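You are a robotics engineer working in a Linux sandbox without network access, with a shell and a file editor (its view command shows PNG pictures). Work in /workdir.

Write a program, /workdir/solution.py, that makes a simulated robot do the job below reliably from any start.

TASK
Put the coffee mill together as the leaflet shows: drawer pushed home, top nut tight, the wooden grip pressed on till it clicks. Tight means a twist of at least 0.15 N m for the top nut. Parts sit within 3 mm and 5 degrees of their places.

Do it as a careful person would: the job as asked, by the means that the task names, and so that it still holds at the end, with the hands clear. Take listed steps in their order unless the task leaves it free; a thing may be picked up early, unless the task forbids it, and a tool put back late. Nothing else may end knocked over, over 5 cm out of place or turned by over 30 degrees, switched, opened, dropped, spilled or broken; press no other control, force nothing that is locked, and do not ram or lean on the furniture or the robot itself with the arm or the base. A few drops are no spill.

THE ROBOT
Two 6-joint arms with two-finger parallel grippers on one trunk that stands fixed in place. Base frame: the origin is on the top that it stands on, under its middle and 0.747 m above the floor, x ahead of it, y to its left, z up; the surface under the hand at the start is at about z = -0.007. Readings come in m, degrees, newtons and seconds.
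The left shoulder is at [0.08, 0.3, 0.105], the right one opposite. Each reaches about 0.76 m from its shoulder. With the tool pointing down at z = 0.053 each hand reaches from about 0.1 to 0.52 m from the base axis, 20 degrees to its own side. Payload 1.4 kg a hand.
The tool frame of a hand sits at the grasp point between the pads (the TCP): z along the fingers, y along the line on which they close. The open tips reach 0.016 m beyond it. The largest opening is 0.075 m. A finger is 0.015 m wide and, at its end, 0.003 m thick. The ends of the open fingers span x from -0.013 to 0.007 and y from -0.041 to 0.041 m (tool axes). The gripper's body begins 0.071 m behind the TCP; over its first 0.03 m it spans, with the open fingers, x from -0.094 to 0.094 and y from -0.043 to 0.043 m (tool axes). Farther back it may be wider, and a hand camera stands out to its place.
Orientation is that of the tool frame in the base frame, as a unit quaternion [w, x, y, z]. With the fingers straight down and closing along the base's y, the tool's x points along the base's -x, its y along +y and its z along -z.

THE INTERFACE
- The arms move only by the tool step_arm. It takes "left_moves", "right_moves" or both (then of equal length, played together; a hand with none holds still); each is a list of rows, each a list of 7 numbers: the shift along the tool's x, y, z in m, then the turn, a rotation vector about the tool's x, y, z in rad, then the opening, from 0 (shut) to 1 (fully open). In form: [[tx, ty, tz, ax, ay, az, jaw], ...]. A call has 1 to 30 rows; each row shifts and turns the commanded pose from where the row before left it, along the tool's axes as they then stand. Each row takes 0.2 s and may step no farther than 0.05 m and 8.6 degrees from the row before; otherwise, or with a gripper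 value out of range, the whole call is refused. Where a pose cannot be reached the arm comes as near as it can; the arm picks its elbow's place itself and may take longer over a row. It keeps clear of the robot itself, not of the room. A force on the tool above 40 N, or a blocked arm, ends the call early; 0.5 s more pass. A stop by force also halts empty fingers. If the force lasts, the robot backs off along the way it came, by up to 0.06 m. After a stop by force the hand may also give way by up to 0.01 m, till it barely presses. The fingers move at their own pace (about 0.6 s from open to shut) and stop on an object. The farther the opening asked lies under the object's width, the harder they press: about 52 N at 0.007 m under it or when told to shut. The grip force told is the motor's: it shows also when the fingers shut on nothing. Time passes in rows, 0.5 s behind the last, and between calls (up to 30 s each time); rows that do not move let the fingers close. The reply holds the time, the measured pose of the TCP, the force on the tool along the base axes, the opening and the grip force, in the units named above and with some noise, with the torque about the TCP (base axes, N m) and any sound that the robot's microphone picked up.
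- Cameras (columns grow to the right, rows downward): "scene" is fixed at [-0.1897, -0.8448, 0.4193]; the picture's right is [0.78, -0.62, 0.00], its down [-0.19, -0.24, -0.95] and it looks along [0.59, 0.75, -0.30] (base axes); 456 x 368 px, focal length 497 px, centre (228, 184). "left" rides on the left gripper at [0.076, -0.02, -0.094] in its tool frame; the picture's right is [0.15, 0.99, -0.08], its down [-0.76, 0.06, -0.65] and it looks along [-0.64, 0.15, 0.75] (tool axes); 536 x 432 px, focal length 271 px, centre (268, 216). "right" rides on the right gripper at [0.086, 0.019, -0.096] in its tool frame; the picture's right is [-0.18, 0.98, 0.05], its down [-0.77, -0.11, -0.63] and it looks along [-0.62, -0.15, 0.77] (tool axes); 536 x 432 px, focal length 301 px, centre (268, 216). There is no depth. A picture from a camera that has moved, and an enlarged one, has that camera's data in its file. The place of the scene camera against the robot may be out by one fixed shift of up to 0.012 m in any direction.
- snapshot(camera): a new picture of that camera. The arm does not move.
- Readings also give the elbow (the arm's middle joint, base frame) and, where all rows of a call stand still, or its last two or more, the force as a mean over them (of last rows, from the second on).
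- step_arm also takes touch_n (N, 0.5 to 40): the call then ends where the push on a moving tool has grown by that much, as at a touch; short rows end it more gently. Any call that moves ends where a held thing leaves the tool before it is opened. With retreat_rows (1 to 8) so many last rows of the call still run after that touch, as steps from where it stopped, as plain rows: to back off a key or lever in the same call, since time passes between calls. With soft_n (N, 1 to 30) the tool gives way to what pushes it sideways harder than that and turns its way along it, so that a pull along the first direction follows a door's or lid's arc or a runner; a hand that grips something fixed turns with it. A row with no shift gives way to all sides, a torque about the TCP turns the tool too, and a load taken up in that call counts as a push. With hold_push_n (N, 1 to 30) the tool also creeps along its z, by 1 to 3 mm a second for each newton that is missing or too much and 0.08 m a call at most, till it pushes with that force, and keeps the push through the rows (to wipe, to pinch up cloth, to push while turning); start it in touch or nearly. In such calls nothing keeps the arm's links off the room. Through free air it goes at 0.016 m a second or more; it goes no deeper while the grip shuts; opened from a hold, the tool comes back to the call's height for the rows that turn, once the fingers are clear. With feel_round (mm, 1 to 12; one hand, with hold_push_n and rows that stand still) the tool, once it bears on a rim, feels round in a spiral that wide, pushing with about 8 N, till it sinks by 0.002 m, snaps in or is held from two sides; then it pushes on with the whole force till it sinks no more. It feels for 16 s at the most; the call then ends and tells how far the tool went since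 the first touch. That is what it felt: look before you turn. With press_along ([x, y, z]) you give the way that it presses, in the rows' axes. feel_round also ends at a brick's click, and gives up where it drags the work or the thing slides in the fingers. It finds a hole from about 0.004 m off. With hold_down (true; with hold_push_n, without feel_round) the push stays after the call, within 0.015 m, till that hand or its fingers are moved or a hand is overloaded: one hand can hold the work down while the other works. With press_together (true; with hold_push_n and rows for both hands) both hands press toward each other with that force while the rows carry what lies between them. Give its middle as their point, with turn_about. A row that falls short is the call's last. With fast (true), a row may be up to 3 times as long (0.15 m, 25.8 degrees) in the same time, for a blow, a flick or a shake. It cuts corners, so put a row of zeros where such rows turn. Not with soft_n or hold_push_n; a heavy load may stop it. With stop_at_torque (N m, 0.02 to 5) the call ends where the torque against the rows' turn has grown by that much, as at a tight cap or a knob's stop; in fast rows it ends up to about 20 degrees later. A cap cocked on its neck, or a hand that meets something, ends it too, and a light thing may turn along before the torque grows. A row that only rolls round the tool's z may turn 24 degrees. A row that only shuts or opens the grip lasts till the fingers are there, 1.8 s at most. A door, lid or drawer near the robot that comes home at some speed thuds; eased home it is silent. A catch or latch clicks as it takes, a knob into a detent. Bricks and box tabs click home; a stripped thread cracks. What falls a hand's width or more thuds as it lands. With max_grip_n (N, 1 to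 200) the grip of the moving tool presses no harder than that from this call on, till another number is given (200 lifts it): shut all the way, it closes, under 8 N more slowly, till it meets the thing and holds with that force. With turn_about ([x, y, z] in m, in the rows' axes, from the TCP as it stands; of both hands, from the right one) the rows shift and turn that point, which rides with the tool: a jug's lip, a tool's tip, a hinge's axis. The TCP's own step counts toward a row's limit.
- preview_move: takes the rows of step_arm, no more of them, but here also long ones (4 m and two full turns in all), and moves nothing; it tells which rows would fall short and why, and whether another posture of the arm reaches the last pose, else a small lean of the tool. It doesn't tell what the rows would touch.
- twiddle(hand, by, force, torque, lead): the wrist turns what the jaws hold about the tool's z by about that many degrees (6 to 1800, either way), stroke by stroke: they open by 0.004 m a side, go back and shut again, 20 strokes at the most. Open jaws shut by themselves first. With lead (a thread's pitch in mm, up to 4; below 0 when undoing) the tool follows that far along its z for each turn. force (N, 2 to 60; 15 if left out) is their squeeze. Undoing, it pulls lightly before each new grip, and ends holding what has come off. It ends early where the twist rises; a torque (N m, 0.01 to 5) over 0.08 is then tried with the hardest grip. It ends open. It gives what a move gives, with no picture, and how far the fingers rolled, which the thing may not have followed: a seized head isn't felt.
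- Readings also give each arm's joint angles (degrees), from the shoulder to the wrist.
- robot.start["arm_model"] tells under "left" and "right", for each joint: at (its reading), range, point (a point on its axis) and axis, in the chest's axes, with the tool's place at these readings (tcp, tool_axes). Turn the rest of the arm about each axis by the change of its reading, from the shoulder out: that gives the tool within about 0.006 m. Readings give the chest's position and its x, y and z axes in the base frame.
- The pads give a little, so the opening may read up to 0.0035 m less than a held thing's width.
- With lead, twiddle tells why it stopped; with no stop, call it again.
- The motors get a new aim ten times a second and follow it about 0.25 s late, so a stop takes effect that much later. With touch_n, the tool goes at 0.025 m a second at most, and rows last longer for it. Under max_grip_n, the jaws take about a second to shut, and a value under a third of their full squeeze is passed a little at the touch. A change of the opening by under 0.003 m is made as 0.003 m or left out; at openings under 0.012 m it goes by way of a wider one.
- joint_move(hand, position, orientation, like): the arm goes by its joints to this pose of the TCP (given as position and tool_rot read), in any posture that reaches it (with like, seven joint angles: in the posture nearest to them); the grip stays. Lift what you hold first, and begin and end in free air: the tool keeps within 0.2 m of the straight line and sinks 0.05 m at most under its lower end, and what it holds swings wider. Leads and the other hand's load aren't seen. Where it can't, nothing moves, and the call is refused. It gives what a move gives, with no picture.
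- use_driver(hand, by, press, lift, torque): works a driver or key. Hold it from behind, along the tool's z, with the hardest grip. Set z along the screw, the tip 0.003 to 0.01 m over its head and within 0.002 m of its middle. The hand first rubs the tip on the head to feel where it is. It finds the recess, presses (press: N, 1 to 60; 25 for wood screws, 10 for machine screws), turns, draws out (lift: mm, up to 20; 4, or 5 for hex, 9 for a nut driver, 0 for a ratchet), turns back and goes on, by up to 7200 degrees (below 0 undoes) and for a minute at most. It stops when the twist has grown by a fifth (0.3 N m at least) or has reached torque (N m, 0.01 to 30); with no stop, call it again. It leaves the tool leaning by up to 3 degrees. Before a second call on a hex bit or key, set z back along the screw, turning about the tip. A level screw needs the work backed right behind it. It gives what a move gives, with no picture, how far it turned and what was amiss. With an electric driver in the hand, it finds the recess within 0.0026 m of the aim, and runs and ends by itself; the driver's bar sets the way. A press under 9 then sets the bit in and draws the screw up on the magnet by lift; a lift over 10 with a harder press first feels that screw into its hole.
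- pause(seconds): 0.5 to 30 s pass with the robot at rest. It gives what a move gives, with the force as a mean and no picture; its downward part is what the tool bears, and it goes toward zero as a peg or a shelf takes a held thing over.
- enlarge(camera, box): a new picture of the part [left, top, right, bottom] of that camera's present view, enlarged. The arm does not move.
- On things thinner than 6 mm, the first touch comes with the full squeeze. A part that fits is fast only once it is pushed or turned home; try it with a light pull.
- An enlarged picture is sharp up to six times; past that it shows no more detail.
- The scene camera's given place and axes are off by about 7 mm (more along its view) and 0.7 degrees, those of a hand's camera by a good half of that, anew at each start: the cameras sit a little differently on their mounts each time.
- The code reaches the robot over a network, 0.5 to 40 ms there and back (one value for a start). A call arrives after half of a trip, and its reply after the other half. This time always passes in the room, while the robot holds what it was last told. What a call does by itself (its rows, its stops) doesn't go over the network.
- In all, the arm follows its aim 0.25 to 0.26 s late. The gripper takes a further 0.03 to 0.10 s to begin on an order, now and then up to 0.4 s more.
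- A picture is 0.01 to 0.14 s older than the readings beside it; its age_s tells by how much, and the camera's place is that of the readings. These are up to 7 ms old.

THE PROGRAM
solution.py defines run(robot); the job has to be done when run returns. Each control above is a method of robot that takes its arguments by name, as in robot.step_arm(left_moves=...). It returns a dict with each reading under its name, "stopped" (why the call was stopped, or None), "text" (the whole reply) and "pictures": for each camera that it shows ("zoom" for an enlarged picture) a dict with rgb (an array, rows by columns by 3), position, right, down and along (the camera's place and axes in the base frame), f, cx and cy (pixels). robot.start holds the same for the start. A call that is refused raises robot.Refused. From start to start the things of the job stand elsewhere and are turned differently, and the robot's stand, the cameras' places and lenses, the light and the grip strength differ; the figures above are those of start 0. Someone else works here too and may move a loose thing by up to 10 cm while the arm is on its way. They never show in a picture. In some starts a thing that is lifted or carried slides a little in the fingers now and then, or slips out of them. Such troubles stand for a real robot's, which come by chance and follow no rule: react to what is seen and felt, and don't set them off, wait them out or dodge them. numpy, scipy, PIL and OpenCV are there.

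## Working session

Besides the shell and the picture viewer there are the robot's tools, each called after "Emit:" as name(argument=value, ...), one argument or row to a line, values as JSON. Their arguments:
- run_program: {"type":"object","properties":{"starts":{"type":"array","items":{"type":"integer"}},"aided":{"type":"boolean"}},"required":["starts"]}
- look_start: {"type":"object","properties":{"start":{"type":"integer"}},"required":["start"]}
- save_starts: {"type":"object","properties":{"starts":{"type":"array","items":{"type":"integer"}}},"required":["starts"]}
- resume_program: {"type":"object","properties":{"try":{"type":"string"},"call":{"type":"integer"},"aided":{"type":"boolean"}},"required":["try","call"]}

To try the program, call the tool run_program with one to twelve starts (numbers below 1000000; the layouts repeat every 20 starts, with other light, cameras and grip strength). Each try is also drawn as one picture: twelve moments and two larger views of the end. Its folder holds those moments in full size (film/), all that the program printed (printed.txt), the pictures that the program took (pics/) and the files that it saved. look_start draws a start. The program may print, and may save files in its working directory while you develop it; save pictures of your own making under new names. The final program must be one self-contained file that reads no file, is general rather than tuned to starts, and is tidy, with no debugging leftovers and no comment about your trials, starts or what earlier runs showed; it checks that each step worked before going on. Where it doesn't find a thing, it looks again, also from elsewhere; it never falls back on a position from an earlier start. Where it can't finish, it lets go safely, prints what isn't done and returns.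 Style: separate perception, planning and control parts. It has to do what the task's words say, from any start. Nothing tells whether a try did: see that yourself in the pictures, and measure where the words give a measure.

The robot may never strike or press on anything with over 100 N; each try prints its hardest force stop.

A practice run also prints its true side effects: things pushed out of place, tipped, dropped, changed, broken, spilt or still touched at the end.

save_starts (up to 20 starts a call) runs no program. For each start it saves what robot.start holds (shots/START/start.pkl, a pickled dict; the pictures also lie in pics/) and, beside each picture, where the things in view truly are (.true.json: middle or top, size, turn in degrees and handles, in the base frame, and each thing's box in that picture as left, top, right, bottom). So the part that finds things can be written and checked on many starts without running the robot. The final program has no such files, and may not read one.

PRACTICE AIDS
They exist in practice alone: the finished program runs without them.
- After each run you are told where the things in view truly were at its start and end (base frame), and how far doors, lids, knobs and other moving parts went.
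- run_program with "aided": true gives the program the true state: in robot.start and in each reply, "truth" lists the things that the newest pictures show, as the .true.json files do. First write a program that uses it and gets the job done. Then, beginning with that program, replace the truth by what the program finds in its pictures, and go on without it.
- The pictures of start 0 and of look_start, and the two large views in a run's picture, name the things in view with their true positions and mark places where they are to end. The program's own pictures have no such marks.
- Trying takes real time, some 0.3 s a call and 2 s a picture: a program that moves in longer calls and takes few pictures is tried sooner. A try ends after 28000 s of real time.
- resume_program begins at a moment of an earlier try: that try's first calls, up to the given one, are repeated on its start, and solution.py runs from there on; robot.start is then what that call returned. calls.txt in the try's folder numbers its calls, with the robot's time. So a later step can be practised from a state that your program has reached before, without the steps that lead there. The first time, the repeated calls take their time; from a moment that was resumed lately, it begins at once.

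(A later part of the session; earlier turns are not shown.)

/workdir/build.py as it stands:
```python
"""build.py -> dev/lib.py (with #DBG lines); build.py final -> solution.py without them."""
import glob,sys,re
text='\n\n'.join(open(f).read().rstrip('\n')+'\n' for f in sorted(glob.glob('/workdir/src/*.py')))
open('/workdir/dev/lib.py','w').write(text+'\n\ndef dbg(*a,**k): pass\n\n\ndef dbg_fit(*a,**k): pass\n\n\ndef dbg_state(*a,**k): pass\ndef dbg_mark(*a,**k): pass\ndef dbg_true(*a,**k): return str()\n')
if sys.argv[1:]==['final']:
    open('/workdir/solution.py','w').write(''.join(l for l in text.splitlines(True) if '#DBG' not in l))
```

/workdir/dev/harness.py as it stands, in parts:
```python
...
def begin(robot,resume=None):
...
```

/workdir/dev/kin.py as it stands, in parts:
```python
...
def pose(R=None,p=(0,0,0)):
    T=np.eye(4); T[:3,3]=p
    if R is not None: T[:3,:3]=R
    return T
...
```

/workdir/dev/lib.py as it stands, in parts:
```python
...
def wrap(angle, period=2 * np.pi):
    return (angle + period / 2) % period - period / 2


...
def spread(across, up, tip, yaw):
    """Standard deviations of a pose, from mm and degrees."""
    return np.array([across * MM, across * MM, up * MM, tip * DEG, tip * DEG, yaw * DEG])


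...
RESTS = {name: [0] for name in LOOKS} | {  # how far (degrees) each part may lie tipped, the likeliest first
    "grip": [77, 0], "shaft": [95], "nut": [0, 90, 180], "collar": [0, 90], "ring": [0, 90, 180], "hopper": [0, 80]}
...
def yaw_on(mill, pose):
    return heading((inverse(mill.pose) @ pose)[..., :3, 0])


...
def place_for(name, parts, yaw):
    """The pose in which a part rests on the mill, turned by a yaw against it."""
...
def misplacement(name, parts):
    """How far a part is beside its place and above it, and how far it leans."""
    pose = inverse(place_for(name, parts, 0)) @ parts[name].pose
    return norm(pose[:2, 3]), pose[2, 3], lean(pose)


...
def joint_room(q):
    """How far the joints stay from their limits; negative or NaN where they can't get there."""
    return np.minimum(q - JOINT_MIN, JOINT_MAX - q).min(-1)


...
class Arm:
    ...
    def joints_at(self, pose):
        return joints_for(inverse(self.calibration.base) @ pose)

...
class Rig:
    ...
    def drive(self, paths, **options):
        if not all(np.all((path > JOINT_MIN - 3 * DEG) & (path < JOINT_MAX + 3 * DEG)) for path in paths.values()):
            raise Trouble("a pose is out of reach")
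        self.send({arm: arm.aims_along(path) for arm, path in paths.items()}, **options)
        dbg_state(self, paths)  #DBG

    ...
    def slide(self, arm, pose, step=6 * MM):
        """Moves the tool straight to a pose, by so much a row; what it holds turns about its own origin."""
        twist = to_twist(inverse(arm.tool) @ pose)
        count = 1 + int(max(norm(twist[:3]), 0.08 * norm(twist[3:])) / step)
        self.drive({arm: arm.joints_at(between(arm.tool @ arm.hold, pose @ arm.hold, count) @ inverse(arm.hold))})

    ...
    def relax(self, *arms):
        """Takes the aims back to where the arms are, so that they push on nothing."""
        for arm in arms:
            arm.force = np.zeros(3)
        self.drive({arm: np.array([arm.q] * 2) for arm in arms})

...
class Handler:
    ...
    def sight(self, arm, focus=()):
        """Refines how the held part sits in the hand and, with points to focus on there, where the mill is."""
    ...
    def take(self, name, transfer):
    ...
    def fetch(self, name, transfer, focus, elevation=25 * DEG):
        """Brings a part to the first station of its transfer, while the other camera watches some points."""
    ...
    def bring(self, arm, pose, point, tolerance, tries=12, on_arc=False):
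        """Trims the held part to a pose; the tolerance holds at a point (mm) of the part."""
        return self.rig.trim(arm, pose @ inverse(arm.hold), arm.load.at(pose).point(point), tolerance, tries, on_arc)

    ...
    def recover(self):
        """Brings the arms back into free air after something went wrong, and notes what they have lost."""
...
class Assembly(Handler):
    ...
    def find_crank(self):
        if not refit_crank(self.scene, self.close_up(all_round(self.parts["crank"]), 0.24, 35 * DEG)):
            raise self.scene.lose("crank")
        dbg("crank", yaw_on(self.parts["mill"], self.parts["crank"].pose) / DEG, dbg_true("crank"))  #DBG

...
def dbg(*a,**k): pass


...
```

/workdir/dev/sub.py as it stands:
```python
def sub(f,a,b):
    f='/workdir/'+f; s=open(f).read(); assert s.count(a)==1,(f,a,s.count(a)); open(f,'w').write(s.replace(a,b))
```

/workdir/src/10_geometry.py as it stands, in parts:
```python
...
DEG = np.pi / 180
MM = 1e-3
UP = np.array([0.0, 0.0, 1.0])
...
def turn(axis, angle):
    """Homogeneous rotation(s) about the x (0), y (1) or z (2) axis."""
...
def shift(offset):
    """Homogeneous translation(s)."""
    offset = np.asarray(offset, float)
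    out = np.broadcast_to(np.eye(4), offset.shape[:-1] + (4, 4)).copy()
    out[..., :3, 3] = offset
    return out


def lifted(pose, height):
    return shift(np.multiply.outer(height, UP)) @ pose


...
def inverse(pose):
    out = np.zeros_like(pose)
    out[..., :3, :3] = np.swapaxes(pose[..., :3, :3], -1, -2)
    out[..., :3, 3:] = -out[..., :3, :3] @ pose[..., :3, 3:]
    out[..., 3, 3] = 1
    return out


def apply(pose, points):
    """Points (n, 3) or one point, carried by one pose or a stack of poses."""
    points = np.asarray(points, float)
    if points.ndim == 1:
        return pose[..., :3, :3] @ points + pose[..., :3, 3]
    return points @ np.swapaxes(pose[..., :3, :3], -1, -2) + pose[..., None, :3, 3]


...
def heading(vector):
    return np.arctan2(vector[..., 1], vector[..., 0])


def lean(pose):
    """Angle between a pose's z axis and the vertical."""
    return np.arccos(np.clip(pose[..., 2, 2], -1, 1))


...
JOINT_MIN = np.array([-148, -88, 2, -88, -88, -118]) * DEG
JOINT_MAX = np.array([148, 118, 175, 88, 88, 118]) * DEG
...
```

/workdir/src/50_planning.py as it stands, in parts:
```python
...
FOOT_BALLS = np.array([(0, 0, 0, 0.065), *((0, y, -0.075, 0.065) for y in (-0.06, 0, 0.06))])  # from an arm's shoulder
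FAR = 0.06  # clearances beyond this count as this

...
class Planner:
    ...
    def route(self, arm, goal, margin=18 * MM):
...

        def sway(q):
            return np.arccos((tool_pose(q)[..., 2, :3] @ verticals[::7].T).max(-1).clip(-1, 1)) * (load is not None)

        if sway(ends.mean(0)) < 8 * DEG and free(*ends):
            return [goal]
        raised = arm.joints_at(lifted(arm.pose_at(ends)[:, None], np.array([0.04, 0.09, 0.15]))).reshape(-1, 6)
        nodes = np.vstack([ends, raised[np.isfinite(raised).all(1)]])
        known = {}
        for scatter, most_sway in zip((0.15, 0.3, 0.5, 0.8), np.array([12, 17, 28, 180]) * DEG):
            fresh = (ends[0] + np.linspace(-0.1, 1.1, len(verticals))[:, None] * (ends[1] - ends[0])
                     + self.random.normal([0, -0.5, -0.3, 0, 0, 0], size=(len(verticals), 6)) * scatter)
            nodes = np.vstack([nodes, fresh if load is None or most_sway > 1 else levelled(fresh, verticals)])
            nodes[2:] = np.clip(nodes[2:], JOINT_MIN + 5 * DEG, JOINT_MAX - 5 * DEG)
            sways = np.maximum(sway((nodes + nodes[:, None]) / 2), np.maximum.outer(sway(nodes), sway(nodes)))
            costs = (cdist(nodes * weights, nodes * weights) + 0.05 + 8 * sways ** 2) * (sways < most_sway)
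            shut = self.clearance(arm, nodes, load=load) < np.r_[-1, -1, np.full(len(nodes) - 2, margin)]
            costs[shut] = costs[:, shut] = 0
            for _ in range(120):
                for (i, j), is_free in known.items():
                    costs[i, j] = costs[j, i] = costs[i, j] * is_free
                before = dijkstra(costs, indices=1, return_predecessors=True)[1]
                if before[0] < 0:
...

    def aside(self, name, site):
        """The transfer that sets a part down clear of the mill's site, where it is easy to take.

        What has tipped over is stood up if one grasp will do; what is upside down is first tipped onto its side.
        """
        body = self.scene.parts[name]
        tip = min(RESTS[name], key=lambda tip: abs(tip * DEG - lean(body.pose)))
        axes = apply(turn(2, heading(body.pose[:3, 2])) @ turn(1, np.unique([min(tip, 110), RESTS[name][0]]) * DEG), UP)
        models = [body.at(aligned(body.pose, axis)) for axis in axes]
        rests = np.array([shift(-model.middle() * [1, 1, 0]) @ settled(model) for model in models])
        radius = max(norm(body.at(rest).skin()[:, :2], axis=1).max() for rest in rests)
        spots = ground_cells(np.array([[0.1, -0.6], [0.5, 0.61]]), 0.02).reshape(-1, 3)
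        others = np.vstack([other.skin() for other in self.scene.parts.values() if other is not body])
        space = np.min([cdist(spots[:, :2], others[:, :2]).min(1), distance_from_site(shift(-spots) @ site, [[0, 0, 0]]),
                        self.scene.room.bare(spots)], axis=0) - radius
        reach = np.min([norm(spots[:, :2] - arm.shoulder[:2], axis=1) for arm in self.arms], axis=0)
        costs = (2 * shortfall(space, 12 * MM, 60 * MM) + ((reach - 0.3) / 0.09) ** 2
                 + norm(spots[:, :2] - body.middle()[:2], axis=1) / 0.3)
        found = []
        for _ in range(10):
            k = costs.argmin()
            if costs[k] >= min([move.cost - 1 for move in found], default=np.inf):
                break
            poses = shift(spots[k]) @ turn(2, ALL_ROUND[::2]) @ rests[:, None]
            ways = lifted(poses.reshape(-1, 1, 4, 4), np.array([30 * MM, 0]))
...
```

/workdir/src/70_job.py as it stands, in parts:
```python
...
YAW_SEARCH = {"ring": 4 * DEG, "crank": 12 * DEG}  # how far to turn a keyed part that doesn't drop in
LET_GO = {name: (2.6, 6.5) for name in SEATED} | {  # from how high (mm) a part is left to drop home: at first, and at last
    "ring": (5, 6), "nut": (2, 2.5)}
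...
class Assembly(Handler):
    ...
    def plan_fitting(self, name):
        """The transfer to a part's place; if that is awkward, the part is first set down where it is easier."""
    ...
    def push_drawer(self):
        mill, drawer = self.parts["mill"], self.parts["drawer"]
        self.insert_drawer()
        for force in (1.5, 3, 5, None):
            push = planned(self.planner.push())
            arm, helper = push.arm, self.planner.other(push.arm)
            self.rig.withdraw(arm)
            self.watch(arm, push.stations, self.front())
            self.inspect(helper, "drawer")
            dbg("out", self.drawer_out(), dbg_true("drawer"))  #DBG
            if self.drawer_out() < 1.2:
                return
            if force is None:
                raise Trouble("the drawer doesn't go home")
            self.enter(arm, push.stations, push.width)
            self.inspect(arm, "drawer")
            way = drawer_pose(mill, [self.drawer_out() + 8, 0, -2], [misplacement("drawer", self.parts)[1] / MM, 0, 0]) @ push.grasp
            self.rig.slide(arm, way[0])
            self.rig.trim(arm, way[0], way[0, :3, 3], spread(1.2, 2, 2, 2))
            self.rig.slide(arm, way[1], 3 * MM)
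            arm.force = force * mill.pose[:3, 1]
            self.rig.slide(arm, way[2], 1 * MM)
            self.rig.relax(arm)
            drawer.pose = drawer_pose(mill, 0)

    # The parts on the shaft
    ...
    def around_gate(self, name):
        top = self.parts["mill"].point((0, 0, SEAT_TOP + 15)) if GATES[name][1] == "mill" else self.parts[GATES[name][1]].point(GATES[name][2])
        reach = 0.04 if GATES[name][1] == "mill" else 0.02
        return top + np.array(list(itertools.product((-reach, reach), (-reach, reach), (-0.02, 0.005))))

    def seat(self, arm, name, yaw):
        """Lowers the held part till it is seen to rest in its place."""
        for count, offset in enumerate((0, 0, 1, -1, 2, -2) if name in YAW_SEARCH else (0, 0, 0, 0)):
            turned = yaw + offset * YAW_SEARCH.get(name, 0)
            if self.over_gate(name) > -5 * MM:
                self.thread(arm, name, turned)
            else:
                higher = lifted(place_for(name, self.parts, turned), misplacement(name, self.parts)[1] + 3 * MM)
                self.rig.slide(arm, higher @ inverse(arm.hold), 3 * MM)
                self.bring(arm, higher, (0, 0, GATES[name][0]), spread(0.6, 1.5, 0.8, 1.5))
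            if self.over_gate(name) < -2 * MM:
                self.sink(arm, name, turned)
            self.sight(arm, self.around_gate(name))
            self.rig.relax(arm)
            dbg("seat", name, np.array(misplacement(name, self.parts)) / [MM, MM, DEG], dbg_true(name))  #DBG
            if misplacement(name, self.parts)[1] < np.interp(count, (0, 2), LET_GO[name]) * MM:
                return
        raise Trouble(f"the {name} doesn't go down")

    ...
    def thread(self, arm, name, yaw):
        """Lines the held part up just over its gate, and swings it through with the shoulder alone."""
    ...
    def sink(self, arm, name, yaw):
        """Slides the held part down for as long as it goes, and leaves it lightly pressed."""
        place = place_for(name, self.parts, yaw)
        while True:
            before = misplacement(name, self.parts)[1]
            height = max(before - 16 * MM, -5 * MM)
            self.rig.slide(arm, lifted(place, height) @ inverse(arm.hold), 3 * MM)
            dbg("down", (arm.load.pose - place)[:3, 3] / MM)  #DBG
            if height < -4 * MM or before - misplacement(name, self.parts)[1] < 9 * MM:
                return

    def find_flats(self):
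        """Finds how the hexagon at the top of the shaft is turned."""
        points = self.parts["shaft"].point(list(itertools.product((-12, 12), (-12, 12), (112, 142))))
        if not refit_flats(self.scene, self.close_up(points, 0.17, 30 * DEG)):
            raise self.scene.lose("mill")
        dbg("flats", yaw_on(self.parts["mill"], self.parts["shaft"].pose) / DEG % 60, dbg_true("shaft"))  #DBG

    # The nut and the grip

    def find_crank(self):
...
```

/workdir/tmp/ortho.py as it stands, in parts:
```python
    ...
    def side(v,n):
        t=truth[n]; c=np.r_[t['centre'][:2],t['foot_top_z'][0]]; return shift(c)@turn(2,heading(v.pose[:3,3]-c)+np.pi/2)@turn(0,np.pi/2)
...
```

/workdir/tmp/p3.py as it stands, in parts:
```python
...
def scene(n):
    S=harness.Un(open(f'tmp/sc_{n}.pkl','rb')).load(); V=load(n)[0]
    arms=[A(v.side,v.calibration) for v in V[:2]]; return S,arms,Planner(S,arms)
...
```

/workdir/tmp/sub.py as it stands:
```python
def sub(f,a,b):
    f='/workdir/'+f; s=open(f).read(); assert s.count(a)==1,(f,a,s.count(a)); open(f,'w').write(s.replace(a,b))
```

```bash
cd /workdir && cat > tmp/e.py <<'EOF'
from sub import sub
sub('src/70_job.py','''            if height < -4 * MM or before - misplacement(name, self.parts)[1] < 9 * MM:
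                return
''','''            if height < -4 * MM or before - misplacement(name, self.parts)[1] < 9 * MM:
                return

    def jiggle(self, arm, name, yaw, radius=3.5, press=3):
        """Rubs the held part round in small circles on whatever it has caught on."""
        place = lifted(place_for(name, self.parts, yaw), misplacement(name, self.parts)[1] - press * MM)
        angles = np.linspace(0, 6 * np.pi, 25)
        sizes = np.interp(angles, np.array([0, 3, 5, 6]) * np.pi, [0.3, 1, 1, 0])
        poses = (shift(apply(turn(2, angles), [radius * MM, 0, 0]) * sizes[:, None]) @ place
                 @ turn(2, 2 * YAW_SEARCH.get(name, 0) * np.sin(angles / 3)))
        self.rig.drive({arm: arm.joints_at(poses @ inverse(arm.hold))})
''')
sub('src/50_planning.py','''            nodes[2:] = np.clip(nodes[2:], JOINT_MIN + 5 * DEG, JOINT_MAX - 5 * DEG)
''','''            nodes[2:] = np.clip(nodes[2:], lowest, JOINT_MAX - 5 * DEG)
''')
sub('src/50_planning.py','''        known = {}
''','''        known, lowest = {}, np.maximum(np.minimum(ends.min(0), ELBOW_UP), JOINT_MIN + 5 * DEG)
''')
sub('src/50_planning.py','''FAR = 0.06''','''ELBOW_UP = np.array([-180, -45, 30, -180, -180, -180]) * DEG  # beyond these angles an arm may flip into another posture
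FAR = 0.06''')
sub('src/50_planning.py','''    def aside(self, name, site):
        """The transfer that sets a part down clear of the mill's site, where it is easy to take.

        What has tipped over is stood up if one grasp will do; what is upside down is first tipped onto its side.
        """
        body = self.scene.parts[name]
        tip = min(RESTS[name], key=lambda tip: abs(tip * DEG - lean(body.pose)))
        axes = apply(turn(2, heading(body.pose[:3, 2])) @ turn(1, np.unique([min(tip, 110), RESTS[name][0]]) * DEG), UP)
''','''    def aside(self, name, site):
        """The transfer that sets a part down clear of the mill's site, where it is easy to take.

        What has tipped over is stood up if one grasp will do; what is upside down is first tipped onto its side.
        What hangs askew in a hand is set down as it hangs, if nothing else can be done.
        """
        body = self.scene.parts[name]
        tip = min(RESTS[name], key=lambda tip: abs(tip * DEG - lean(body.pose)))
        move = self.setting_down(name, site, np.unique([min(tip, 110), RESTS[name][0]]) * DEG)
        if move is None and any(arm.load is body for arm in self.arms):
            move = self.setting_down(name, site, np.array([lean(body.pose)]))
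        return move

    def setting_down(self, name, site, tips):
        body = self.scene.parts[name]
        axes = apply(turn(2, heading(body.pose[:3, 2])) @ turn(1, tips), UP)
''')
EOF
./py tmp/e.py; python3 build.py; grep -n "MARK" runs/054_start132/log.txt | tail -22 | head -12; grep -n MARK runs/051_start130/log.txt | head -8; grep -n "JOINT_MIN =" -A2 src/10_geometry.py; cat > dev/x1.py <<'EOF'
from t import *
def go(robot,resume,name,trials):
    P,job=H.begin(robot,resume); job.doubted=set(job.parts); job.planner.whim=0
    for a in job.arms: a.anchored=getattr(a,'anchored',False)
    if job.count: job.recover()
    s=job; mill=s.parts['mill']; rnd=np.random.default_rng(0)
    transfer = s.plan_fitting(name)
    arm, yaw = transfer.arm, yaw_on(mill, transfer.stations[-1])
    s.fetch(name, transfer, s.around_gate(name))
    for station in transfer.stations[1:-1]: s.rig.slide(arm, station @ inverse(arm.hold))
    s.thread(arm,name,yaw); s.sink(arm,name,yaw)
    m=lambda: misplacement(name,s.parts)[1]/MM
    for top,off,dy,radius,press in trials:
        s.rig.relax(arm); a=rnd.uniform(0,6.3)
        o=shift([off*MM*np.cos(a),off*MM*np.sin(a),0]); y=yaw+dy*DEG
        hi=o@lifted(place_for(name,s.parts,y),top*MM)
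        s.rig.slide(arm,hi@inverse(arm.hold),3*MM); s.sight(arm,s.around_gate(name)); m0=mill.pose
        hi=o@lifted(place_for(name,s.parts,y),top*MM); s.bring(arm,hi,(0,0,0),spread(.6,1.5,.8,1.5))
        mill.pose=o@mill.pose
        s.sink(arm,name,y); h0=m(); s.rig.relax(arm)
        if h0>3: s.jiggle(arm,name,y,radius,press)
        h1=m(); s.sink(arm,name,y); h2=m(); mill.pose=m0
        s.sight(arm,s.around_gate(name))
        print(off,dy,radius,press,'h %.1f %.1f %.1f %.1f'%(h0,h1,h2,m()),'mill',((mill.pose-m0)[:3,3]/MM).round(1))
EOF
cat > solution.py <<'EOF'
import sys; sys.path.insert(0,'/workdir/dev')
from x1 import *
def run(robot): go(robot,('054_start132',1166),'lid',[(9,1,0,r,p) for r,p in [(2,2),(3.5,2),(3.5,4),(2,4)]*4])
EOF
```

```text
691:438 645s MARK push the drawer home
719:458 679s MARK put the shaft on
748:479 701s MARK put the shaft on
1112:594 911s MARK put the shaft on
1290:643 1041s MARK put the shaft on
1537:777 1294s MARK put the shaft on
1618:831 1346s MARK put the ring on
1653:852 1377s MARK put the ring on
1909:956 1571s MARK put the hopper on
1942:976 1600s MARK put the hopper on
2027:1011 1678s MARK put the hopper on
2040:1019 1691s MARK put the hopper on
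158:72 69s MARK put the drawer in
330:201 264s MARK push the drawer home
358:221 306s MARK put the shaft on
419:260 349s MARK put the ring on
559:351 438s MARK put the ring on
596:379 464s MARK put the hopper on
679:432 520s MARK put the crank on
762:483 578s MARK put the nut on
109:JOINT_MIN = np.array([-148, -88, 2, -88, -88, -118]) * DEG
110-JOINT_MAX = np.array([148, 118, 175, 88, 88, 118]) * DEG
111-ARM_BASES = {side: shift([0.06, 0.3 * sign, 0.105]) for side, sign in SIDES.items()}
```

```bash
cd /workdir && ls runs/054_start132/ck_1*; sed -i 's/1166/1165/' solution.py
```

```text
runs/054_start132/ck_1011.pkl
runs/054_start132/ck_1019.pkl
runs/054_start132/ck_1158.pkl
runs/054_start132/ck_1165.pkl
runs/054_start132/ck_1215.pkl
runs/054_start132/ck_1279.pkl
runs/054_start132/ck_1285.pkl
runs/054_start132/ck_1333.pkl
runs/054_start132/ck_1357.pkl
runs/054_start132/ck_1512.pkl
runs/054_start132/ck_1533.pkl
runs/054_start132/ck_1601.pkl
```

Emit:
resume_program(
  try="054_start132",
  call=1165,
  aided=true,
)

```text
start 132: the program ran to its end; ended at 2116 s after 212 calls; force stops 0; side effects: cm lid is still touched; picture: runs/055_start132/film.png
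truly, at the start (base frame, m): mill body middle [0.395, -0.044, 0.053], turned -92.0 degrees; mill drawer middle [0.15, 0.056, 0.018], turned -176.0 degrees; burr shaft middle [0.381, -0.255, 0.077], turned 14.0 degrees; ring burr middle [0.364, -0.39, 0.01], turned -51.0 degrees; copper hopper middle [0.405, 0.253, 0.031], turned -19.0 degrees; hopper lid middle [0.382, 0.11, 0.011], turned -29.0 degrees; thrust collar middle [0.304, 0.003, 0.005], turned 118.0 degrees; crank middle [0.256, -0.143, 0.014], turned 151.0 degrees; top nut middle [0.364, -0.152, 0.009], turned 127.0 degrees; crank grip middle [0.519, -0.322, 0.012], turned -124.0 degrees; tube cap middle [0.403, 0.338, 0.008], turned -95.0 degrees; burr holder middle [0.381, -0.255, 0.012], turned -104.0 degrees; tube cap middle [0.479, 0.322, 0.008], turned -102.0 degrees; tube cap middle [0.399, 0.404, 0.008], turned -95.0 degrees; tube cap middle [0.463, 0.399, 0.008], turned -95.0 degrees; tube cap middle [0.273, 0.339, 0.008], turned -57.0 degrees
truly, at the end (base frame, m): 
1 0 2 2 h 6.1 3.4 0.6 0.2 mill [-0.1  0.3  0.5]
1 0 3.5 2 h 5.4 2.9 -0.4 -0.2 mill [ 0.9 -0.6 -0.2]
1 0 3.5 4 h 6.0 0.9 -0.1 -0.4 mill [0.4 0.7 0.4]
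1 0 2 4 h 5.8 1.8 0.0 -0.2 mill [-0.   0.6  0.3]
1 0 2 2 h 0.0 0.2 -0.6 -0.2 mill [ 0.3 -0.2 -0.4]
1 0 3.5 2 h 0.2 0.2 -0.5 -0.2 mill [ 0.6  0.1 -0.3]
1 0 3.5 4 h 4.9 2.0 -0.0 -0.0 mill [-0.  -0.6  0.1]
1 0 2 4 h 0.1 0.1 -0.9 -0.2 mill [ 0.2 -0.2 -0.6]
1 0 2 2 h 6.0 5.7 5.6 5.4 mill [ 0.2 -0.1  0.2]
1 0 3.5 2 h 0.4 0.4 -0.6 0.1 mill [ 0.2  0.5 -0.7]
1 0 3.5 4 h 6.0 -0.2 -0.3 -0.5 mill [ 0.1 -0.1  0.2]
1 0 2 4 h 5.7 2.8 0.3 0.1 mill [-0.3 -0.3  0.2]
1 0 2 2 h 0.2 0.2 -0.4 0.1 mill [ 0.2  0.2 -0.5]
1 0 3.5 2 h 6.5 2.4 0.5 0.0 mill [0.4 0.5 0.5]
1 0 3.5 4 h 0.3 0.3 -0.7 0.0 mill [ 0.2  0.3 -0.8]
1 0 2 4 h -0.8 -0.5 -0.9 -0.8 mill [ 0.   0.2 -0.2]
```

```bash
cd /workdir && cat > solution.py <<'EOF'
import sys; sys.path.insert(0,'/workdir/dev')
from x1 import *
def run(robot): go(robot,('051_start130',260),'ring',[(17,o,y,3.5,4) for o,y in [(0,0),(1,0),(0,7),(0,-7),(1.2,4),(1.2,-4)]*2])
EOF
```

```text
(no output)
```

Emit:
resume_program(
  try="051_start130",
  call=260,
  aided=true,
)

```text
start 130: the program crashed; ended at 468 s after 95 calls; force stops 0; side effects: cm ring is still touched; picture: runs/056_start130/film.png
truly, at the start (base frame, m): mill body middle [0.222, -0.033, 0.049], turned 34.0 degrees; mill drawer middle [0.437, 0.103, 0.015], turned 75.0 degrees; burr shaft middle [0.407, -0.221, 0.073], turned -177.0 degrees; ring burr middle [0.247, -0.257, 0.008], turned -39.0 degrees; copper hopper middle [0.355, 0.269, 0.028], turned -8.0 degrees; hopper lid middle [0.412, -0.047, 0.009], turned -59.0 degrees; thrust collar middle [0.372, -0.435, 0.003], turned -170.0 degrees; crank middle [0.439, -0.388, 0.011], turned -129.0 degrees; top nut middle [0.372, -0.104, 0.007], turned 168.0 degrees; crank grip middle [0.413, -0.132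, 0.01], turned 70.0 degrees; tube cap middle [0.432, 0.357, 0.006], turned -91.0 degrees; tube cap middle [0.357, 0.357, 0.006], turned -75.0 degrees; burr holder middle [0.407, -0.221, 0.01], turned -68.0 degrees; tube cap middle [0.513, 0.337, 0.006], turned -83.0 degrees; tube cap middle [0.245, 0.333, 0.006], turned -80.0 degrees; tube cap middle [0.302, 0.424, 0.006], turned -69.0 degrees
truly, at the end (base frame, m): mill body middle [0.259, 0.025, 0.049], turned -4.0 degrees; mill drawer middle [0.258, 0.012, 0.027], turned -4.0 degrees; burr shaft middle [0.259, 0.024, 0.127], turned -83.0 degrees; ring burr middle [0.259, 0.024, 0.108], turned -9.0 degrees; copper hopper middle [0.355, 0.269, 0.028], turned -8.0 degrees; hopper lid middle [0.412, -0.047, 0.009], turned -59.0 degrees; thrust collar middle [0.372, -0.435, 0.003], turned -170.0 degrees; crank middle [0.439, -0.388, 0.011], turned -129.0 degrees; top nut middle [0.372, -0.104, 0.007], turned 168.0 degrees; crank grip middle [0.413, -0.132, 0.01], turned 70.0 degrees; tube cap middle [0.245, 0.333, 0.006], turned -80.0 degrees; tube cap middle [0.357, 0.357, 0.006], turned -75.0 degrees; burr holder middle [0.409, -0.221, 0.01], turned -68.0 degrees; tube cap middle [0.234, 0.419, 0.006], turned -124.0 degrees; tube cap middle [0.302, 0.424, 0.006], turned -69.0 degrees; leaflet middle [0.615, -0.083, 0.121], turned -92.0 degrees
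0 0 3.5 4 h -0.3 -0.3 -0.9 0.1 mill [-1.1  0.1 -1. ]
1 0 3.5 4 h 9.6 3.8 -0.5 0.1 mill [ 0.5 -1.  -0.5]
0 7 3.5 4 h 10.5 7.2 3.6 3.9 mill [ 0.8 -0.  -0.4]
Traceback (most recent call last):
  File "solution.py", line 3, in run
    def run(robot): go(robot,('051_start130',260),'ring',[(17,o,y,3.5,4) for o,y in [(0,0),(1,0),(0,7),(0,-7),(1.2,4),(1.2,-4)]*2])
                    ~~^^^^^^^^^^^^^^^^^^^^^^^^^^^^^^^^^^^^^^^^^^^^^^^^^^^^^^^^^^^^^^^^^^^^^^^^^^^^^^^^^^^^^^^^^^^^^^^^^^^^^^^^^^^^^
  File "/workdir/dev/x1.py", line 21, in go
    if h0>3: s.jiggle(arm,name,y,radius,press)
             ~~~~~~~~^^^^^^^^^^^^^^^^^^^^^^^^^
  File "/workdir/dev/lib.py", line 2966, in jiggle
    self.rig.drive({arm: arm.joints_at(poses @ inverse(arm.hold))})
    ~~~~~~~~~~~~~~^^^^^^^^^^^^^^^^^^^^^^^^^^^^^^^^^^^^^^^^^^^^^^^^^
  File "/workdir/dev/lib.py", line 2321, in drive
    raise Trouble("a pose is out of reach")
lib.Trouble: a pose is out of reach
```

```bash
cd /workdir && cat > tmp/e.py <<'EOF'
from sub import sub
sub('src/70_job.py','''        self.rig.drive({arm: arm.joints_at(poses @ inverse(arm.hold))})
''','''        path = arm.joints_at(poses @ inverse(arm.hold))
        self.rig.drive({arm: np.vstack([arm.q, path[joint_room(path) > 0]])})
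''')
EOF
./py tmp/e.py; python3 build.py; grep -n MARK runs/051_start127/log.txt | tail -5; awk '$1>=760' runs/051_start127/log.txt | grep -E "MARK|seat|gate|down|fit" | cut -c1-250 | head -60
```

```text
1002:638 847s MARK tighten the nut
2220:1146 1733s MARK put the grip on
2334:1219 1828s MARK put the grip on
2374:1243 1860s MARK press the grip till it clicks
2393:1256 1878s MARK check that the drawer is home
773 1116s fit f0773_107_nut_mill nut 0.71 mill 0.00 drawer 0.00 shaft 0.00 ring 0.00 hopper 0.80 crank 0.76 | [-0.5 -0.2  0.   0.2  0.3  0. ] [-0.  0.  0.  0.  0.  0.] [-0.   0.  -0.   0.   0.1  0.3]
798 1166s fit f0798_108_nut_mill nut 0.67 mill 0.00 drawer 0.00 shaft 0.07 ring 0.00 hopper 0.86 crank 0.78 | [-0.2 -0.1  0.2 -0.1 -0.   0. ] [0.1 0.3 0.1 0.  0.  0. ] [-0.   0.1 -0.   0.   0.   0. ]
845 1246s fit f0845_109_nut_mill nut 0.71 mill 0.00 drawer 0.00 shaft 0.25 ring 0.00 hopper 0.86 crank 0.76 | [ 0.9 -0.1 -0.1  0.2  0.4  0. ] [ 1.  -0.1  0.1  0.   0.   0.1] [ 0.  -0.   0.   0.2  0.1  0.8]
878 1298s fit f0878_110_nut_mill nut 0.71 mill 0.00 drawer 0.00 shaft 0.08 ring 0.00 hopper 0.85 crank 0.80 | [ 0.7  0.4 -0.2 -0.1 -1.3  0. ] [-0.8 -0.6  0.4  0.   0.  -0.2] [-0.2  0.  -0.1  0.2 -0.4 -2.3]
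910 1350s fit f0910_111_nut_mill nut 0.74 mill 0.00 drawer 0.00 shaft 0.38 ring 0.00 hopper 0.88 crank 0.78 | [ 0.5 -0.5  0.3  0.5  1.1  0. ] [ 1.6  0.4 -0.1  0.   0.   0.1] [ 0.1  0.1  0.1 -0.1  0.4  1.8]
942 1401s fit f0942_112_nut_mill nut 0.70 mill 0.00 drawer 0.00 shaft 0.14 ring 0.00 hopper 0.87 crank 0.76 | [ 0.4  0.4  0.1 -0.3 -0.1  0. ] [ 0.3 -0.8 -0.2  0.   0.  -0. ] [-0.1  0.1 -0.1  0.  -0.1 -0.4]
972 1449s fit f0972_113_nut_mill nut 0.62 mill 0.00 drawer 0.00 shaft 0.54 ring 0.00 hopper 0.89 crank 0.50 | [-0.4  0.1 -0.1  0.2 -1.2  0. ] [-2.6 -0.3  0.4  0.   0.   0.1] [-0.1 -0.  -0.2  0.1 -0.2 -0. ] [ 0.8 -0.3 -0.7 -0.1  0.   0.1]
1146 1733s MARK put the grip on
1154 1747s fit f1154_114_crank_mill crank 0.74 mill 0.65 drawer 0.00 shaft 0.22 ring 0.71 hopper 0.66 nut 0.63 | [ 1.5  0.6 -1.   2.   3.1 -1.9] [-0.9  2.5  0.6  0.   0.   0.8] [ 0.1  0.2  0.6 -0.1  0.2 -0.9] [ 0.   0.3 -0.3  0.3 -0.   0.1]
1157 1766s fit f1157_115_mill mill 0.83 | [-1.  -0.   0.2  0.   0.  -0.2] [-0.4  1.1  0.3  0.1  0.1  0. ]
1162 1777s fit f1162_116_grip grip 0.86 | [ 0.7  0.6  0.1  0.   0.  -0.4] [-0.1  0.3 -0.1  0.   0.   0.1]
1168 1780s fit f1168_117_grip grip 0.90 | [ 0.9  0.  -0.7  0.   0.   0.2] [ 0.1  0.4 -0.3  0.   0.   0.1]
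1174 1785s fit f1174_118_grip grip 0.73 | [ 0.1 -0.7  0.5  0.2  0.   0.3] [ 0.1 -0.2 -0.2  0.   0.  -0. ]
1178 1794s fit f1178_119_grip_mill grip 0.67 mill 0.77 drawer 0.00 shaft 0.00 ring 0.00 hopper 0.74 crank 0.81 nut 0.44 | [ 0.5  0.4 -0.1 -0.9  1.4 -0. ] [ 1.6 -1.   0.1  0.   0.  -0.2] [-0.1 -0.4  0.1 -0.1 -0.   0. ] [ 1.3 -1.8  0.   0.2 -0.1 -0. ]
1183 1798s fit f1183_120_grip_mill grip 0.88 mill 0.77 drawer 0.00 shaft 0.00 ring 0.00 hopper 0.73 crank 0.78 nut 0.42 | [-0.2 -0.2 -0.1  0.2 -0.4  0.1] [-0.   0.2 -0.7  0.   0.   0.1] [-0.1 -0.4  0.1 -0.2  0.  -0.2] [ 1.  -1.3 -0.4  0.2 -0.1 -0. ]
1190 1806s gate [-0.4  1.  -2.7] TRUE grip c=[-23.   79.6 214.5] yaw -136 tilt 1 z [198. 233.]
1191 1807s down [ 3.6  2.9 13. ]
1192 1807s fit f1192_121_grip_mill grip 0.87 mill 0.00 drawer 0.00 shaft 0.00 ring 0.00 hopper 0.00 crank 0.77 nut 0.00 | [ 0.   0.   0.  -0.2  0.1  0.1] [ 0.  -0.4 -0.6  0.   0.  -0.1] [ 0.  -0.  -0.  -0.2  0.1 -1.4]
1193 1808s seat grip [ 4.1 14.1  2.5] TRUE grip c=[-18.2  81.1 214.5] yaw -138 tilt 3 z [197. 233.]
1196 1810s fit f1196_122_grip_mill grip 0.87 mill 0.00 drawer 0.00 shaft 0.00 ring 0.00 hopper 0.00 crank 0.84 nut 0.00 | [-0.1 -0.  -0.  -0.1  0.1  0.1] [-0.7  0.   0.7  0.   0.  -0.4] [-0.   0.   0.  -0.1 -0.2 -1.8]
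1197 1811s seat grip [ 2.1 16.5  0.4] TRUE grip c=[-20.5  78.3 217.5] yaw -137 tilt 1 z [201. 235.]
1198 1811s fit f1198_123_grip_mill grip 0.88 mill 0.00 drawer 0.00 shaft 0.00 ring 0.00 hopper 0.00 crank 0.87 nut 0.00 | [-0.   0.   0.  -0.2  0.1  0.1] [-0.2 -0.3  0.3  0.   0.  -0.1] [-0.  -0.   0.  -0.2 -0.1 -0.3]
1200 1812s fit f1200_124_grip_mill grip 0.86 mill 0.00 drawer 0.00 shaft 0.00 ring 0.00 hopper 0.00 crank 0.80 nut 0.00 | [ 0.   0.  -0.   0.3 -0.3  0.1] [ 0.8  0.7 -0.4  0.   0.   0.2] [ 0.   0.  -0.  -0.3  0.  -0.6]
1206 1818s gate [ 0.2  0.6 -1.7] TRUE grip c=[-17.6  82.4 215.5] yaw -138 tilt 1 z [198. 233.]
1207 1818s fit f1207_125_grip_mill grip 0.88 mill 0.00 drawer 0.00 shaft 0.00 ring 0.00 hopper 0.00 crank 0.85 nut 0.00 | [-0.1 -0.1  0.  -0.   0.1  0.1] [-0.6 -0.8  0.2  0.   0.  -0.2] [-0.  -0.   0.  -0.1 -0.   0.1]
1208 1820s seat grip [ 2.1 14.3  1.1] TRUE grip c=[-17.6  82.4 215.5] yaw -138 tilt 1 z [198. 233.]
1209 1820s fit f1209_126_grip_mill grip 0.91 mill 0.00 drawer 0.00 shaft 0.00 ring 0.00 hopper 0.00 crank 0.86 nut 0.00 | [ 0.   0.   0.  -0.1  0.1  0.1] [-0.1 -0.6  0.6  0.   0.  -0. ] [-0.  -0.   0.  -0.1 -0.  -0.2]
1213 1822s fit f1213_127_grip_mill grip 0.88 mill 0.00 drawer 0.00 shaft 0.00 ring 0.00 hopper 0.00 crank 0.82 nut 0.00 | [ 0.1  0.1 -0.   0.1  0.1  0.1] [-0.1  0.8 -0.1  0.   0.  -0.1] [-0.   0.  -0.  -0.1 -0.  -0.1]
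1216 1826s gate [ 0.7  0.8 -2.3] TRUE grip c=[-17.6  82.4 215.5] yaw -138 tilt 1 z [198. 233.]
1217 1828s down [ 5.2  2.6 12.8]
1218 1828s fit f1218_128_grip_mill grip 0.88 mill 0.00 drawer 0.00 shaft 0.00 ring 0.00 hopper 0.00 crank 0.77 nut 0.00 | [-0.2 -0.1  0.  -0.3  0.1  0.1] [-0.2 -0.5 -0.2  0.   0.  -0.2] [-0.  -0.  -0.  -0.1  0.  -2.4]
1219 1828s seat grip [ 3.9 13.2  2.4] TRUE grip c=[-13.7  83.5 214.5] yaw -139 tilt 3 z [197. 233.]
1219 1828s TROUBLE the grip doesn't go down
1219 1828s MARK put the grip on
1224 1835s fit f1224_129_crank_mill crank 0.76 mill 0.64 drawer 0.00 shaft 0.40 ring 0.54 hopper 0.49 nut 0.33 | [-0.4 -0.8  0.5 -0.8 -1.2 -1.2] [ 1.4  1.9 -0.8  0.   0.   1.2] [ 0.  -0.1  0.1  0.4 -0.  -1.1]
1226 1847s fit f1226_130_mill mill 0.87 | [-0.2 -0.   0.7  0.   0.  -0.2]
1228 1849s fit f1228_131_grip_mill grip 0.90 mill 0.00 drawer 0.00 shaft 0.00 ring 0.00 hopper 0.00 crank 0.69 nut 0.69 | [ 0.2  0.2 -0.   0.3 -0.1 -0. ] [-0.3 -0.2 -0.7  0.   0.  -0. ] [-0.  -0.  -0.   0.4  0.1  0.5]
1230 1850s fit f1230_132_grip_mill grip 0.87 mill 0.00 drawer 0.00 shaft 0.00 ring 0.00 hopper 0.00 crank 0.69 nut 0.66 | [-0.   0.   0.   0.2 -0.3 -0. ] [0.3 0.5 0.3 0.  0.  0.1] [ 0.   0.   0.   0.2  0.  -0.1]
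1235 1855s gate [ 0.4  1.3 -4.4] TRUE grip c=[-11.3  82.2 212.5] yaw -132 tilt 1 z [196. 231.]
1236 1857s down [ 1.3  1.8 -1.1]
1238 1857s fit f1238_133_grip_mill grip 0.89 mill 0.60 drawer 0.00 shaft 0.00 ring 0.00 hopper 0.80 crank 0.63 nut 0.42 | [-0.2 -0.3  0.   0.1 -0.2 -0. ] [ 0.8  0.2  0.1  0.   0.  -0.8] [-0.2 -0.  -0.1 -0.  -0.2  0.1] [ 0.4 -0.4  0.2  0.1  0.   0. ]
1239 1858s seat grip [ 1.8 -1.5  0.9] TRUE grip c=[-11.3  82.2 199.5] yaw -131 tilt 1 z [183. 217.]
1243 1860s fit f1243_134_grip_mill grip 0.84 mill 0.00 drawer 0.00 shaft 0.00 ring 0.00 hopper 0.79 crank 0.60 nut 0.46 | [-0.2 -0.4  0.1 -1.   0.7 -0.2] [-0.4  0.5 -0.2  0.   0.  -0. ] [-0.1 -0.  -0.1 -0.1 -0.  -0.5] [ 0.5 -0.3 -0.5  0.1  0.   0. ]
1243 1860s MARK press the grip till it clicks
1249 1869s fit f1249_135_grip_mill grip 0.85 mill 0.00 drawer 0.00 shaft 0.00 ring 0.00 hopper 0.77 crank 0.72 nut 0.69 | [-0.7 -0.2  0.3 -0.6 -0.2 -0.5] [ 3.4  0.3  1.2  0.   0.  -0. ] [ 0.1  0.1 -0.2  0.   0.1  0.1] [ 1.6  1.8  0.9  0.  -0.2 -0.1]
1256 1878s fit f1256_136_grip_mill grip 0.89 mill 0.00 drawer 0.00 shaft 0.00 ring 0.00 hopper 0.63 crank 0.87 nut 0.70 | [-0.  -0.9 -1.4 -0.7 -0.1  0.8] [-1.4  1.4 -0.2  0.   0.   0. ] [0.1 0.1 0.  0.4 0.1 0.2] [ 1.1  2.3  0.9 -0.  -0.2 -0. ]
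1256 1878s MARK check that the drawer is home
1258 1892s fit f1258_137_drawer_mill drawer 0.66 mill 0.56 shaft 0.00 ring 0.00 hopper 0.87 crank 0.00 nut 0.00 grip 0.00 | [-0.1  0.  -0.4 -0.3 -0.  -0.6] [ 1.  -1.6 -0.3  0.   0.   1.9] [0. 0. 0. 0. 0. 0.]
```

Emit:
resume_program(
  try="051_start130",
  call=260,
  aided=true,
)

```text
start 130: the program ran to its end; ended at 625 s after 223 calls; force stops 0; side effects: cm ring is still touched; picture: runs/057_start130/film.png
truly, at the start (base frame, m): mill body middle [0.222, -0.033, 0.049], turned 34.0 degrees; mill drawer middle [0.437, 0.103, 0.015], turned 75.0 degrees; burr shaft middle [0.407, -0.221, 0.073], turned -177.0 degrees; ring burr middle [0.247, -0.257, 0.008], turned -39.0 degrees; copper hopper middle [0.355, 0.269, 0.028], turned -8.0 degrees; hopper lid middle [0.412, -0.047, 0.009], turned -59.0 degrees; thrust collar middle [0.372, -0.435, 0.003], turned -170.0 degrees; crank middle [0.439, -0.388, 0.011], turned -129.0 degrees; top nut middle [0.372, -0.104, 0.007], turned 168.0 degrees; crank grip middle [0.413, -0.132, 0.01], turned 70.0 degrees; tube cap middle [0.432, 0.357, 0.006], turned -91.0 degrees; tube cap middle [0.357, 0.357, 0.006], turned -75.0 degrees; burr holder middle [0.407, -0.221, 0.01], turned -68.0 degrees; tube cap middle [0.513, 0.337, 0.006], turned -83.0 degrees; tube cap middle [0.245, 0.333, 0.006], turned -80.0 degrees; tube cap middle [0.302, 0.424, 0.006], turned -69.0 degrees
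truly, at the end (base frame, m): mill body middle [0.263, 0.012, 0.049], turned -13.0 degrees; mill drawer middle [0.26, -0.001, 0.027], turned -13.0 degrees; burr shaft middle [0.262, 0.011, 0.127], turned -92.0 degrees; ring burr middle [0.262, 0.011, 0.098], turned -9.0 degrees; copper hopper middle [0.355, 0.269, 0.028], turned -8.0 degrees; hopper lid middle [0.412, -0.047, 0.009], turned -59.0 degrees; thrust collar middle [0.372, -0.435, 0.003], turned -170.0 degrees; crank middle [0.439, -0.388, 0.011], turned -129.0 degrees; top nut middle [0.372, -0.104, 0.007], turned 168.0 degrees; crank grip middle [0.413, -0.132, 0.01], turned 70.0 degrees; tube cap middle [0.245, 0.333, 0.006], turned -80.0 degrees; burr holder middle [0.409, -0.221, 0.01], turned -68.0 degrees; tube cap middle [0.357, 0.357, 0.006], turned -75.0 degrees; tube cap middle [0.234, 0.419, 0.006], turned -124.0 degrees; tube cap middle [0.302, 0.424, 0.006], turned -69.0 degrees; leaflet middle [0.615, -0.083, 0.121], turned -92.0 degrees
0 0 3.5 4 h -0.3 -0.0 -0.3 0.1 mill [-1.3  0.8 -0.4]
1 0 3.5 4 h 10.4 4.8 -0.2 0.2 mill [-0.6 -0.4 -0.3]
0 7 3.5 4 h 10.1 6.5 -0.2 0.1 mill [ 1.2  0.1 -0.5]
0 -7 3.5 4 h 9.9 4.0 -0.7 -0.1 mill [ 0.4 -3.1 -0.7]
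1.2 4 3.5 4 h 3.9 1.0 0.3 0.1 mill [ 1.4 -0.8 -0.5]
1.2 -4 3.5 4 h 0.5 1.1 0.2 0.7 mill [-0.1  0.5 -0.4]
0 0 3.5 4 h -0.1 0.2 -0.8 0.2 mill [-0.1  0.1 -1. ]
1 0 3.5 4 h 0.2 0.1 -0.1 0.6 mill [-0.9  0.2 -0.8]
0 7 3.5 4 h 10.2 6.3 0.2 0.6 mill [ 1.4  0.1 -0.5]
0 -7 3.5 4 h 9.5 5.3 -0.6 0.2 mill [-1.6 -1.3 -0.8]
1.2 4 3.5 4 h 2.1 2.1 2.0 1.8 mill [0.1 0.2 0.2]
1.2 -4 3.5 4 h 9.7 5.3 -0.2 0.1 mill [-0.4 -1.1 -0.2]
```

```bash
cd /workdir && python3 - <<'EOF'
s=open('dev/x1.py').read()
s=s.replace("    transfer = s.plan_fitting(name)","    if name=='grip': s.find_crank()\n    transfer = s.plan_fitting(name)")
s=s.replace("        mill.pose=o@mill.pose\n","        mill.pose=o@mill.pose; c0=s.parts['crank'].pose; s.parts['crank'].pose=o@c0\n").replace("mill.pose=m0\n","mill.pose=m0; s.parts['crank'].pose=c0\n")
s=s.replace("round(1))","round(1),'crank %.0f'%(wrap(heading(s.parts['crank'].pose[:3,0])-heading(c0[:3,0]))/DEG))")
open('dev/x1.py','w').write(s)
EOF
cat > solution.py <<'EOF'
import sys; sys.path.insert(0,'/workdir/dev')
from x1 import *
def run(robot): go(robot,('051_start127',1146),'grip',[(22,o,0,r,4) for o,r in [(0,3.5),(1,3.5),(1.5,3.5),(0,2),(1,2),(1.5,2)]*2])
EOF
```

```text
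(no output)
```

Emit:
resume_program(
  try="051_start127",
  call=1146,
  aided=true,
)

```text
start 127: the program ran to its end; ended at 1944 s after 181 calls; force stops 0; side effects: cm knob is still touched; picture: runs/058_start127/film.png
truly, at the start (base frame, m): mill body middle [0.307, 0.004, 0.048], turned 113.0 degrees; mill drawer middle [0.207, 0.168, 0.014], turned -102.0 degrees; burr shaft middle [0.488, -0.168, 0.072], turned 68.0 degrees; ring burr middle [0.389, 0.221, 0.007], turned 63.0 degrees; copper hopper middle [0.287, 0.345, 0.027], turned 92.0 degrees; hopper lid middle [0.521, 0.355, 0.008], turned -163.0 degrees; thrust collar middle [0.592, -0.248, 0.002], turned -60.0 degrees; crank middle [0.457, -0.307, 0.011], turned -160.0 degrees; top nut middle [0.412, 0.038, 0.006], turned 18.0 degrees; crank grip middle [0.319, -0.124, 0.009], turned 2.0 degrees; tube cap middle [0.376, 0.406, 0.006], turned -44.0 degrees; tube cap middle [0.446, 0.432, 0.006], turned -79.0 degrees; burr holder middle [0.488, -0.168, 0.009], turned -103.0 degrees; tube cap middle [0.303, 0.44, 0.006], turned -87.0 degrees; tube cap middle [0.517, 0.468, 0.006], turned -81.0 degrees; tube cap middle [0.465, 0.562, 0.006], turned -98.0 degrees
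truly, at the end (base frame, m): mill body middle [0.278, 0.012, 0.048], turned -17.0 degrees; burr shaft middle [0.278, 0.012, 0.124], turned -101.0 degrees; copper hopper middle [0.278, 0.012, 0.115], turned 62.0 degrees; hopper lid middle [0.521, 0.355, 0.008], turned -163.0 degrees; thrust collar middle [0.592, -0.248, 0.002], turned -60.0 degrees; crank middle [0.287, 0.053, 0.184], turned 77.0 degrees; top nut middle [0.278, 0.014, 0.192], turned 32.0 degrees; crank grip middle [0.296, 0.092, 0.197], turned -156.0 degrees; leaflet middle [0.63, 0.039, 0.122], turned -87.0 degrees; burr holder middle [0.49, -0.167, 0.009], turned -102.0 degrees; tube cap middle [0.376, 0.406, 0.006], turned -44.0 degrees; tube cap middle [0.446, 0.432, 0.006], turned -79.0 degrees; tube cap middle [0.328, 0.5, 0.006], turned -80.0 degrees
0 0 3.5 4 h -1.0 -1.0 -1.6 -1.1 mill [-1.6  0.7 -0.4] crank -1
1 0 3.5 4 h 13.8 6.7 -1.2 -1.3 mill [-1.3  0.2  0.1] crank -2
1.5 0 3.5 4 h 13.9 5.0 -1.2 -1.3 mill [-1.   0.3  0.2] crank -3
0 0 2 4 h -1.0 -1.0 -1.4 -1.3 mill [-1.1  0.7 -0.1] crank -2
1 0 2 4 h -1.2 -1.4 -1.8 -1.4 mill [-1.   0.5 -0.4] crank -1
1.5 0 2 4 h 13.8 5.3 -0.9 -1.2 mill [-0.8  0.1  0.4] crank -2
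0 0 3.5 4 h -0.9 -1.0 -1.8 -1.3 mill [-0.9  0.8 -0.4] crank -1
1 0 3.5 4 h -1.0 -1.1 -2.0 -1.4 mill [-1.3  0.5 -0.6] crank -1
1.5 0 3.5 4 h -1.1 -1.2 -1.7 -1.6 mill [ 0.6  0.1 -0. ] crank 0
0 0 2 4 h -1.3 -1.4 -1.9 -1.5 mill [-1.1  0.4 -0.3] crank -1
1 0 2 4 h -1.2 -1.3 -1.9 -1.4 mill [-0.6 -0.  -0.4] crank -1
1.5 0 2 4 h 13.9 7.0 -1.4 -1.5 mill [-1.1  0.2  0.2] crank -1
```

```bash
cd /workdir && cat > tmp/e.py <<'EOF'
from sub import sub
sub('src/70_job.py','''                self.sink(arm, name, turned)
            self.sight''','''                if not self.sink(arm, name, turned):
                    self.jiggle(arm, name, turned)
                    self.sink(arm, name, turned)
            self.sight''')
sub('src/70_job.py','''        """Slides the held part down for as long as it goes, and leaves it lightly pressed."""''','''        """Slides the held part down for as long as it goes, and leaves it lightly pressed; tells whether it is down."""''')
sub('src/70_job.py','''            if height < -4 * MM or before - misplacement(name, self.parts)[1] < 9 * MM:
                return
''','''            after = misplacement(name, self.parts)[1]
            if height < -4 * MM or before - after < 9 * MM:
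                return after < LET_GO[name][0] * MM
''')
sub('src/70_job.py','def jiggle(self, arm, name, yaw, radius=3.5, press=3):','def jiggle(self, arm, name, yaw):')
sub('src/70_job.py','''        place = lifted(place_for(name, self.parts, yaw), misplacement(name, self.parts)[1] - press * MM)''','''        self.rig.relax(arm)
        dbg("TEXT", "jiggle")  #DBG
        place = lifted(place_for(name, self.parts, yaw), misplacement(name, self.parts)[1] - 4 * MM)''')
sub('src/70_job.py','[radius * MM, 0, 0]','[3.5 * MM, 0, 0]')
EOF
./py tmp/e.py; python3 build.py; python3 build.py final; cat build.py; wc solution.py
```

```text
"""build.py -> dev/lib.py (with #DBG lines); build.py final -> solution.py without them."""
import glob,sys,re
text='\n\n'.join(open(f).read().rstrip('\n')+'\n' for f in sorted(glob.glob('/workdir/src/*.py')))
open('/workdir/dev/lib.py','w').write(text+'\n\ndef dbg(*a,**k): pass\n\n\ndef dbg_fit(*a,**k): pass\n\n\ndef dbg_state(*a,**k): pass\ndef dbg_mark(*a,**k): pass\ndef dbg_true(*a,**k): return str()\n')
if sys.argv[1:]==['final']:
    open('/workdir/solution.py','w').write(''.join(l for l in text.splitlines(True) if '#DBG' not in l))
  3059  18501 154227 solution.py
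```

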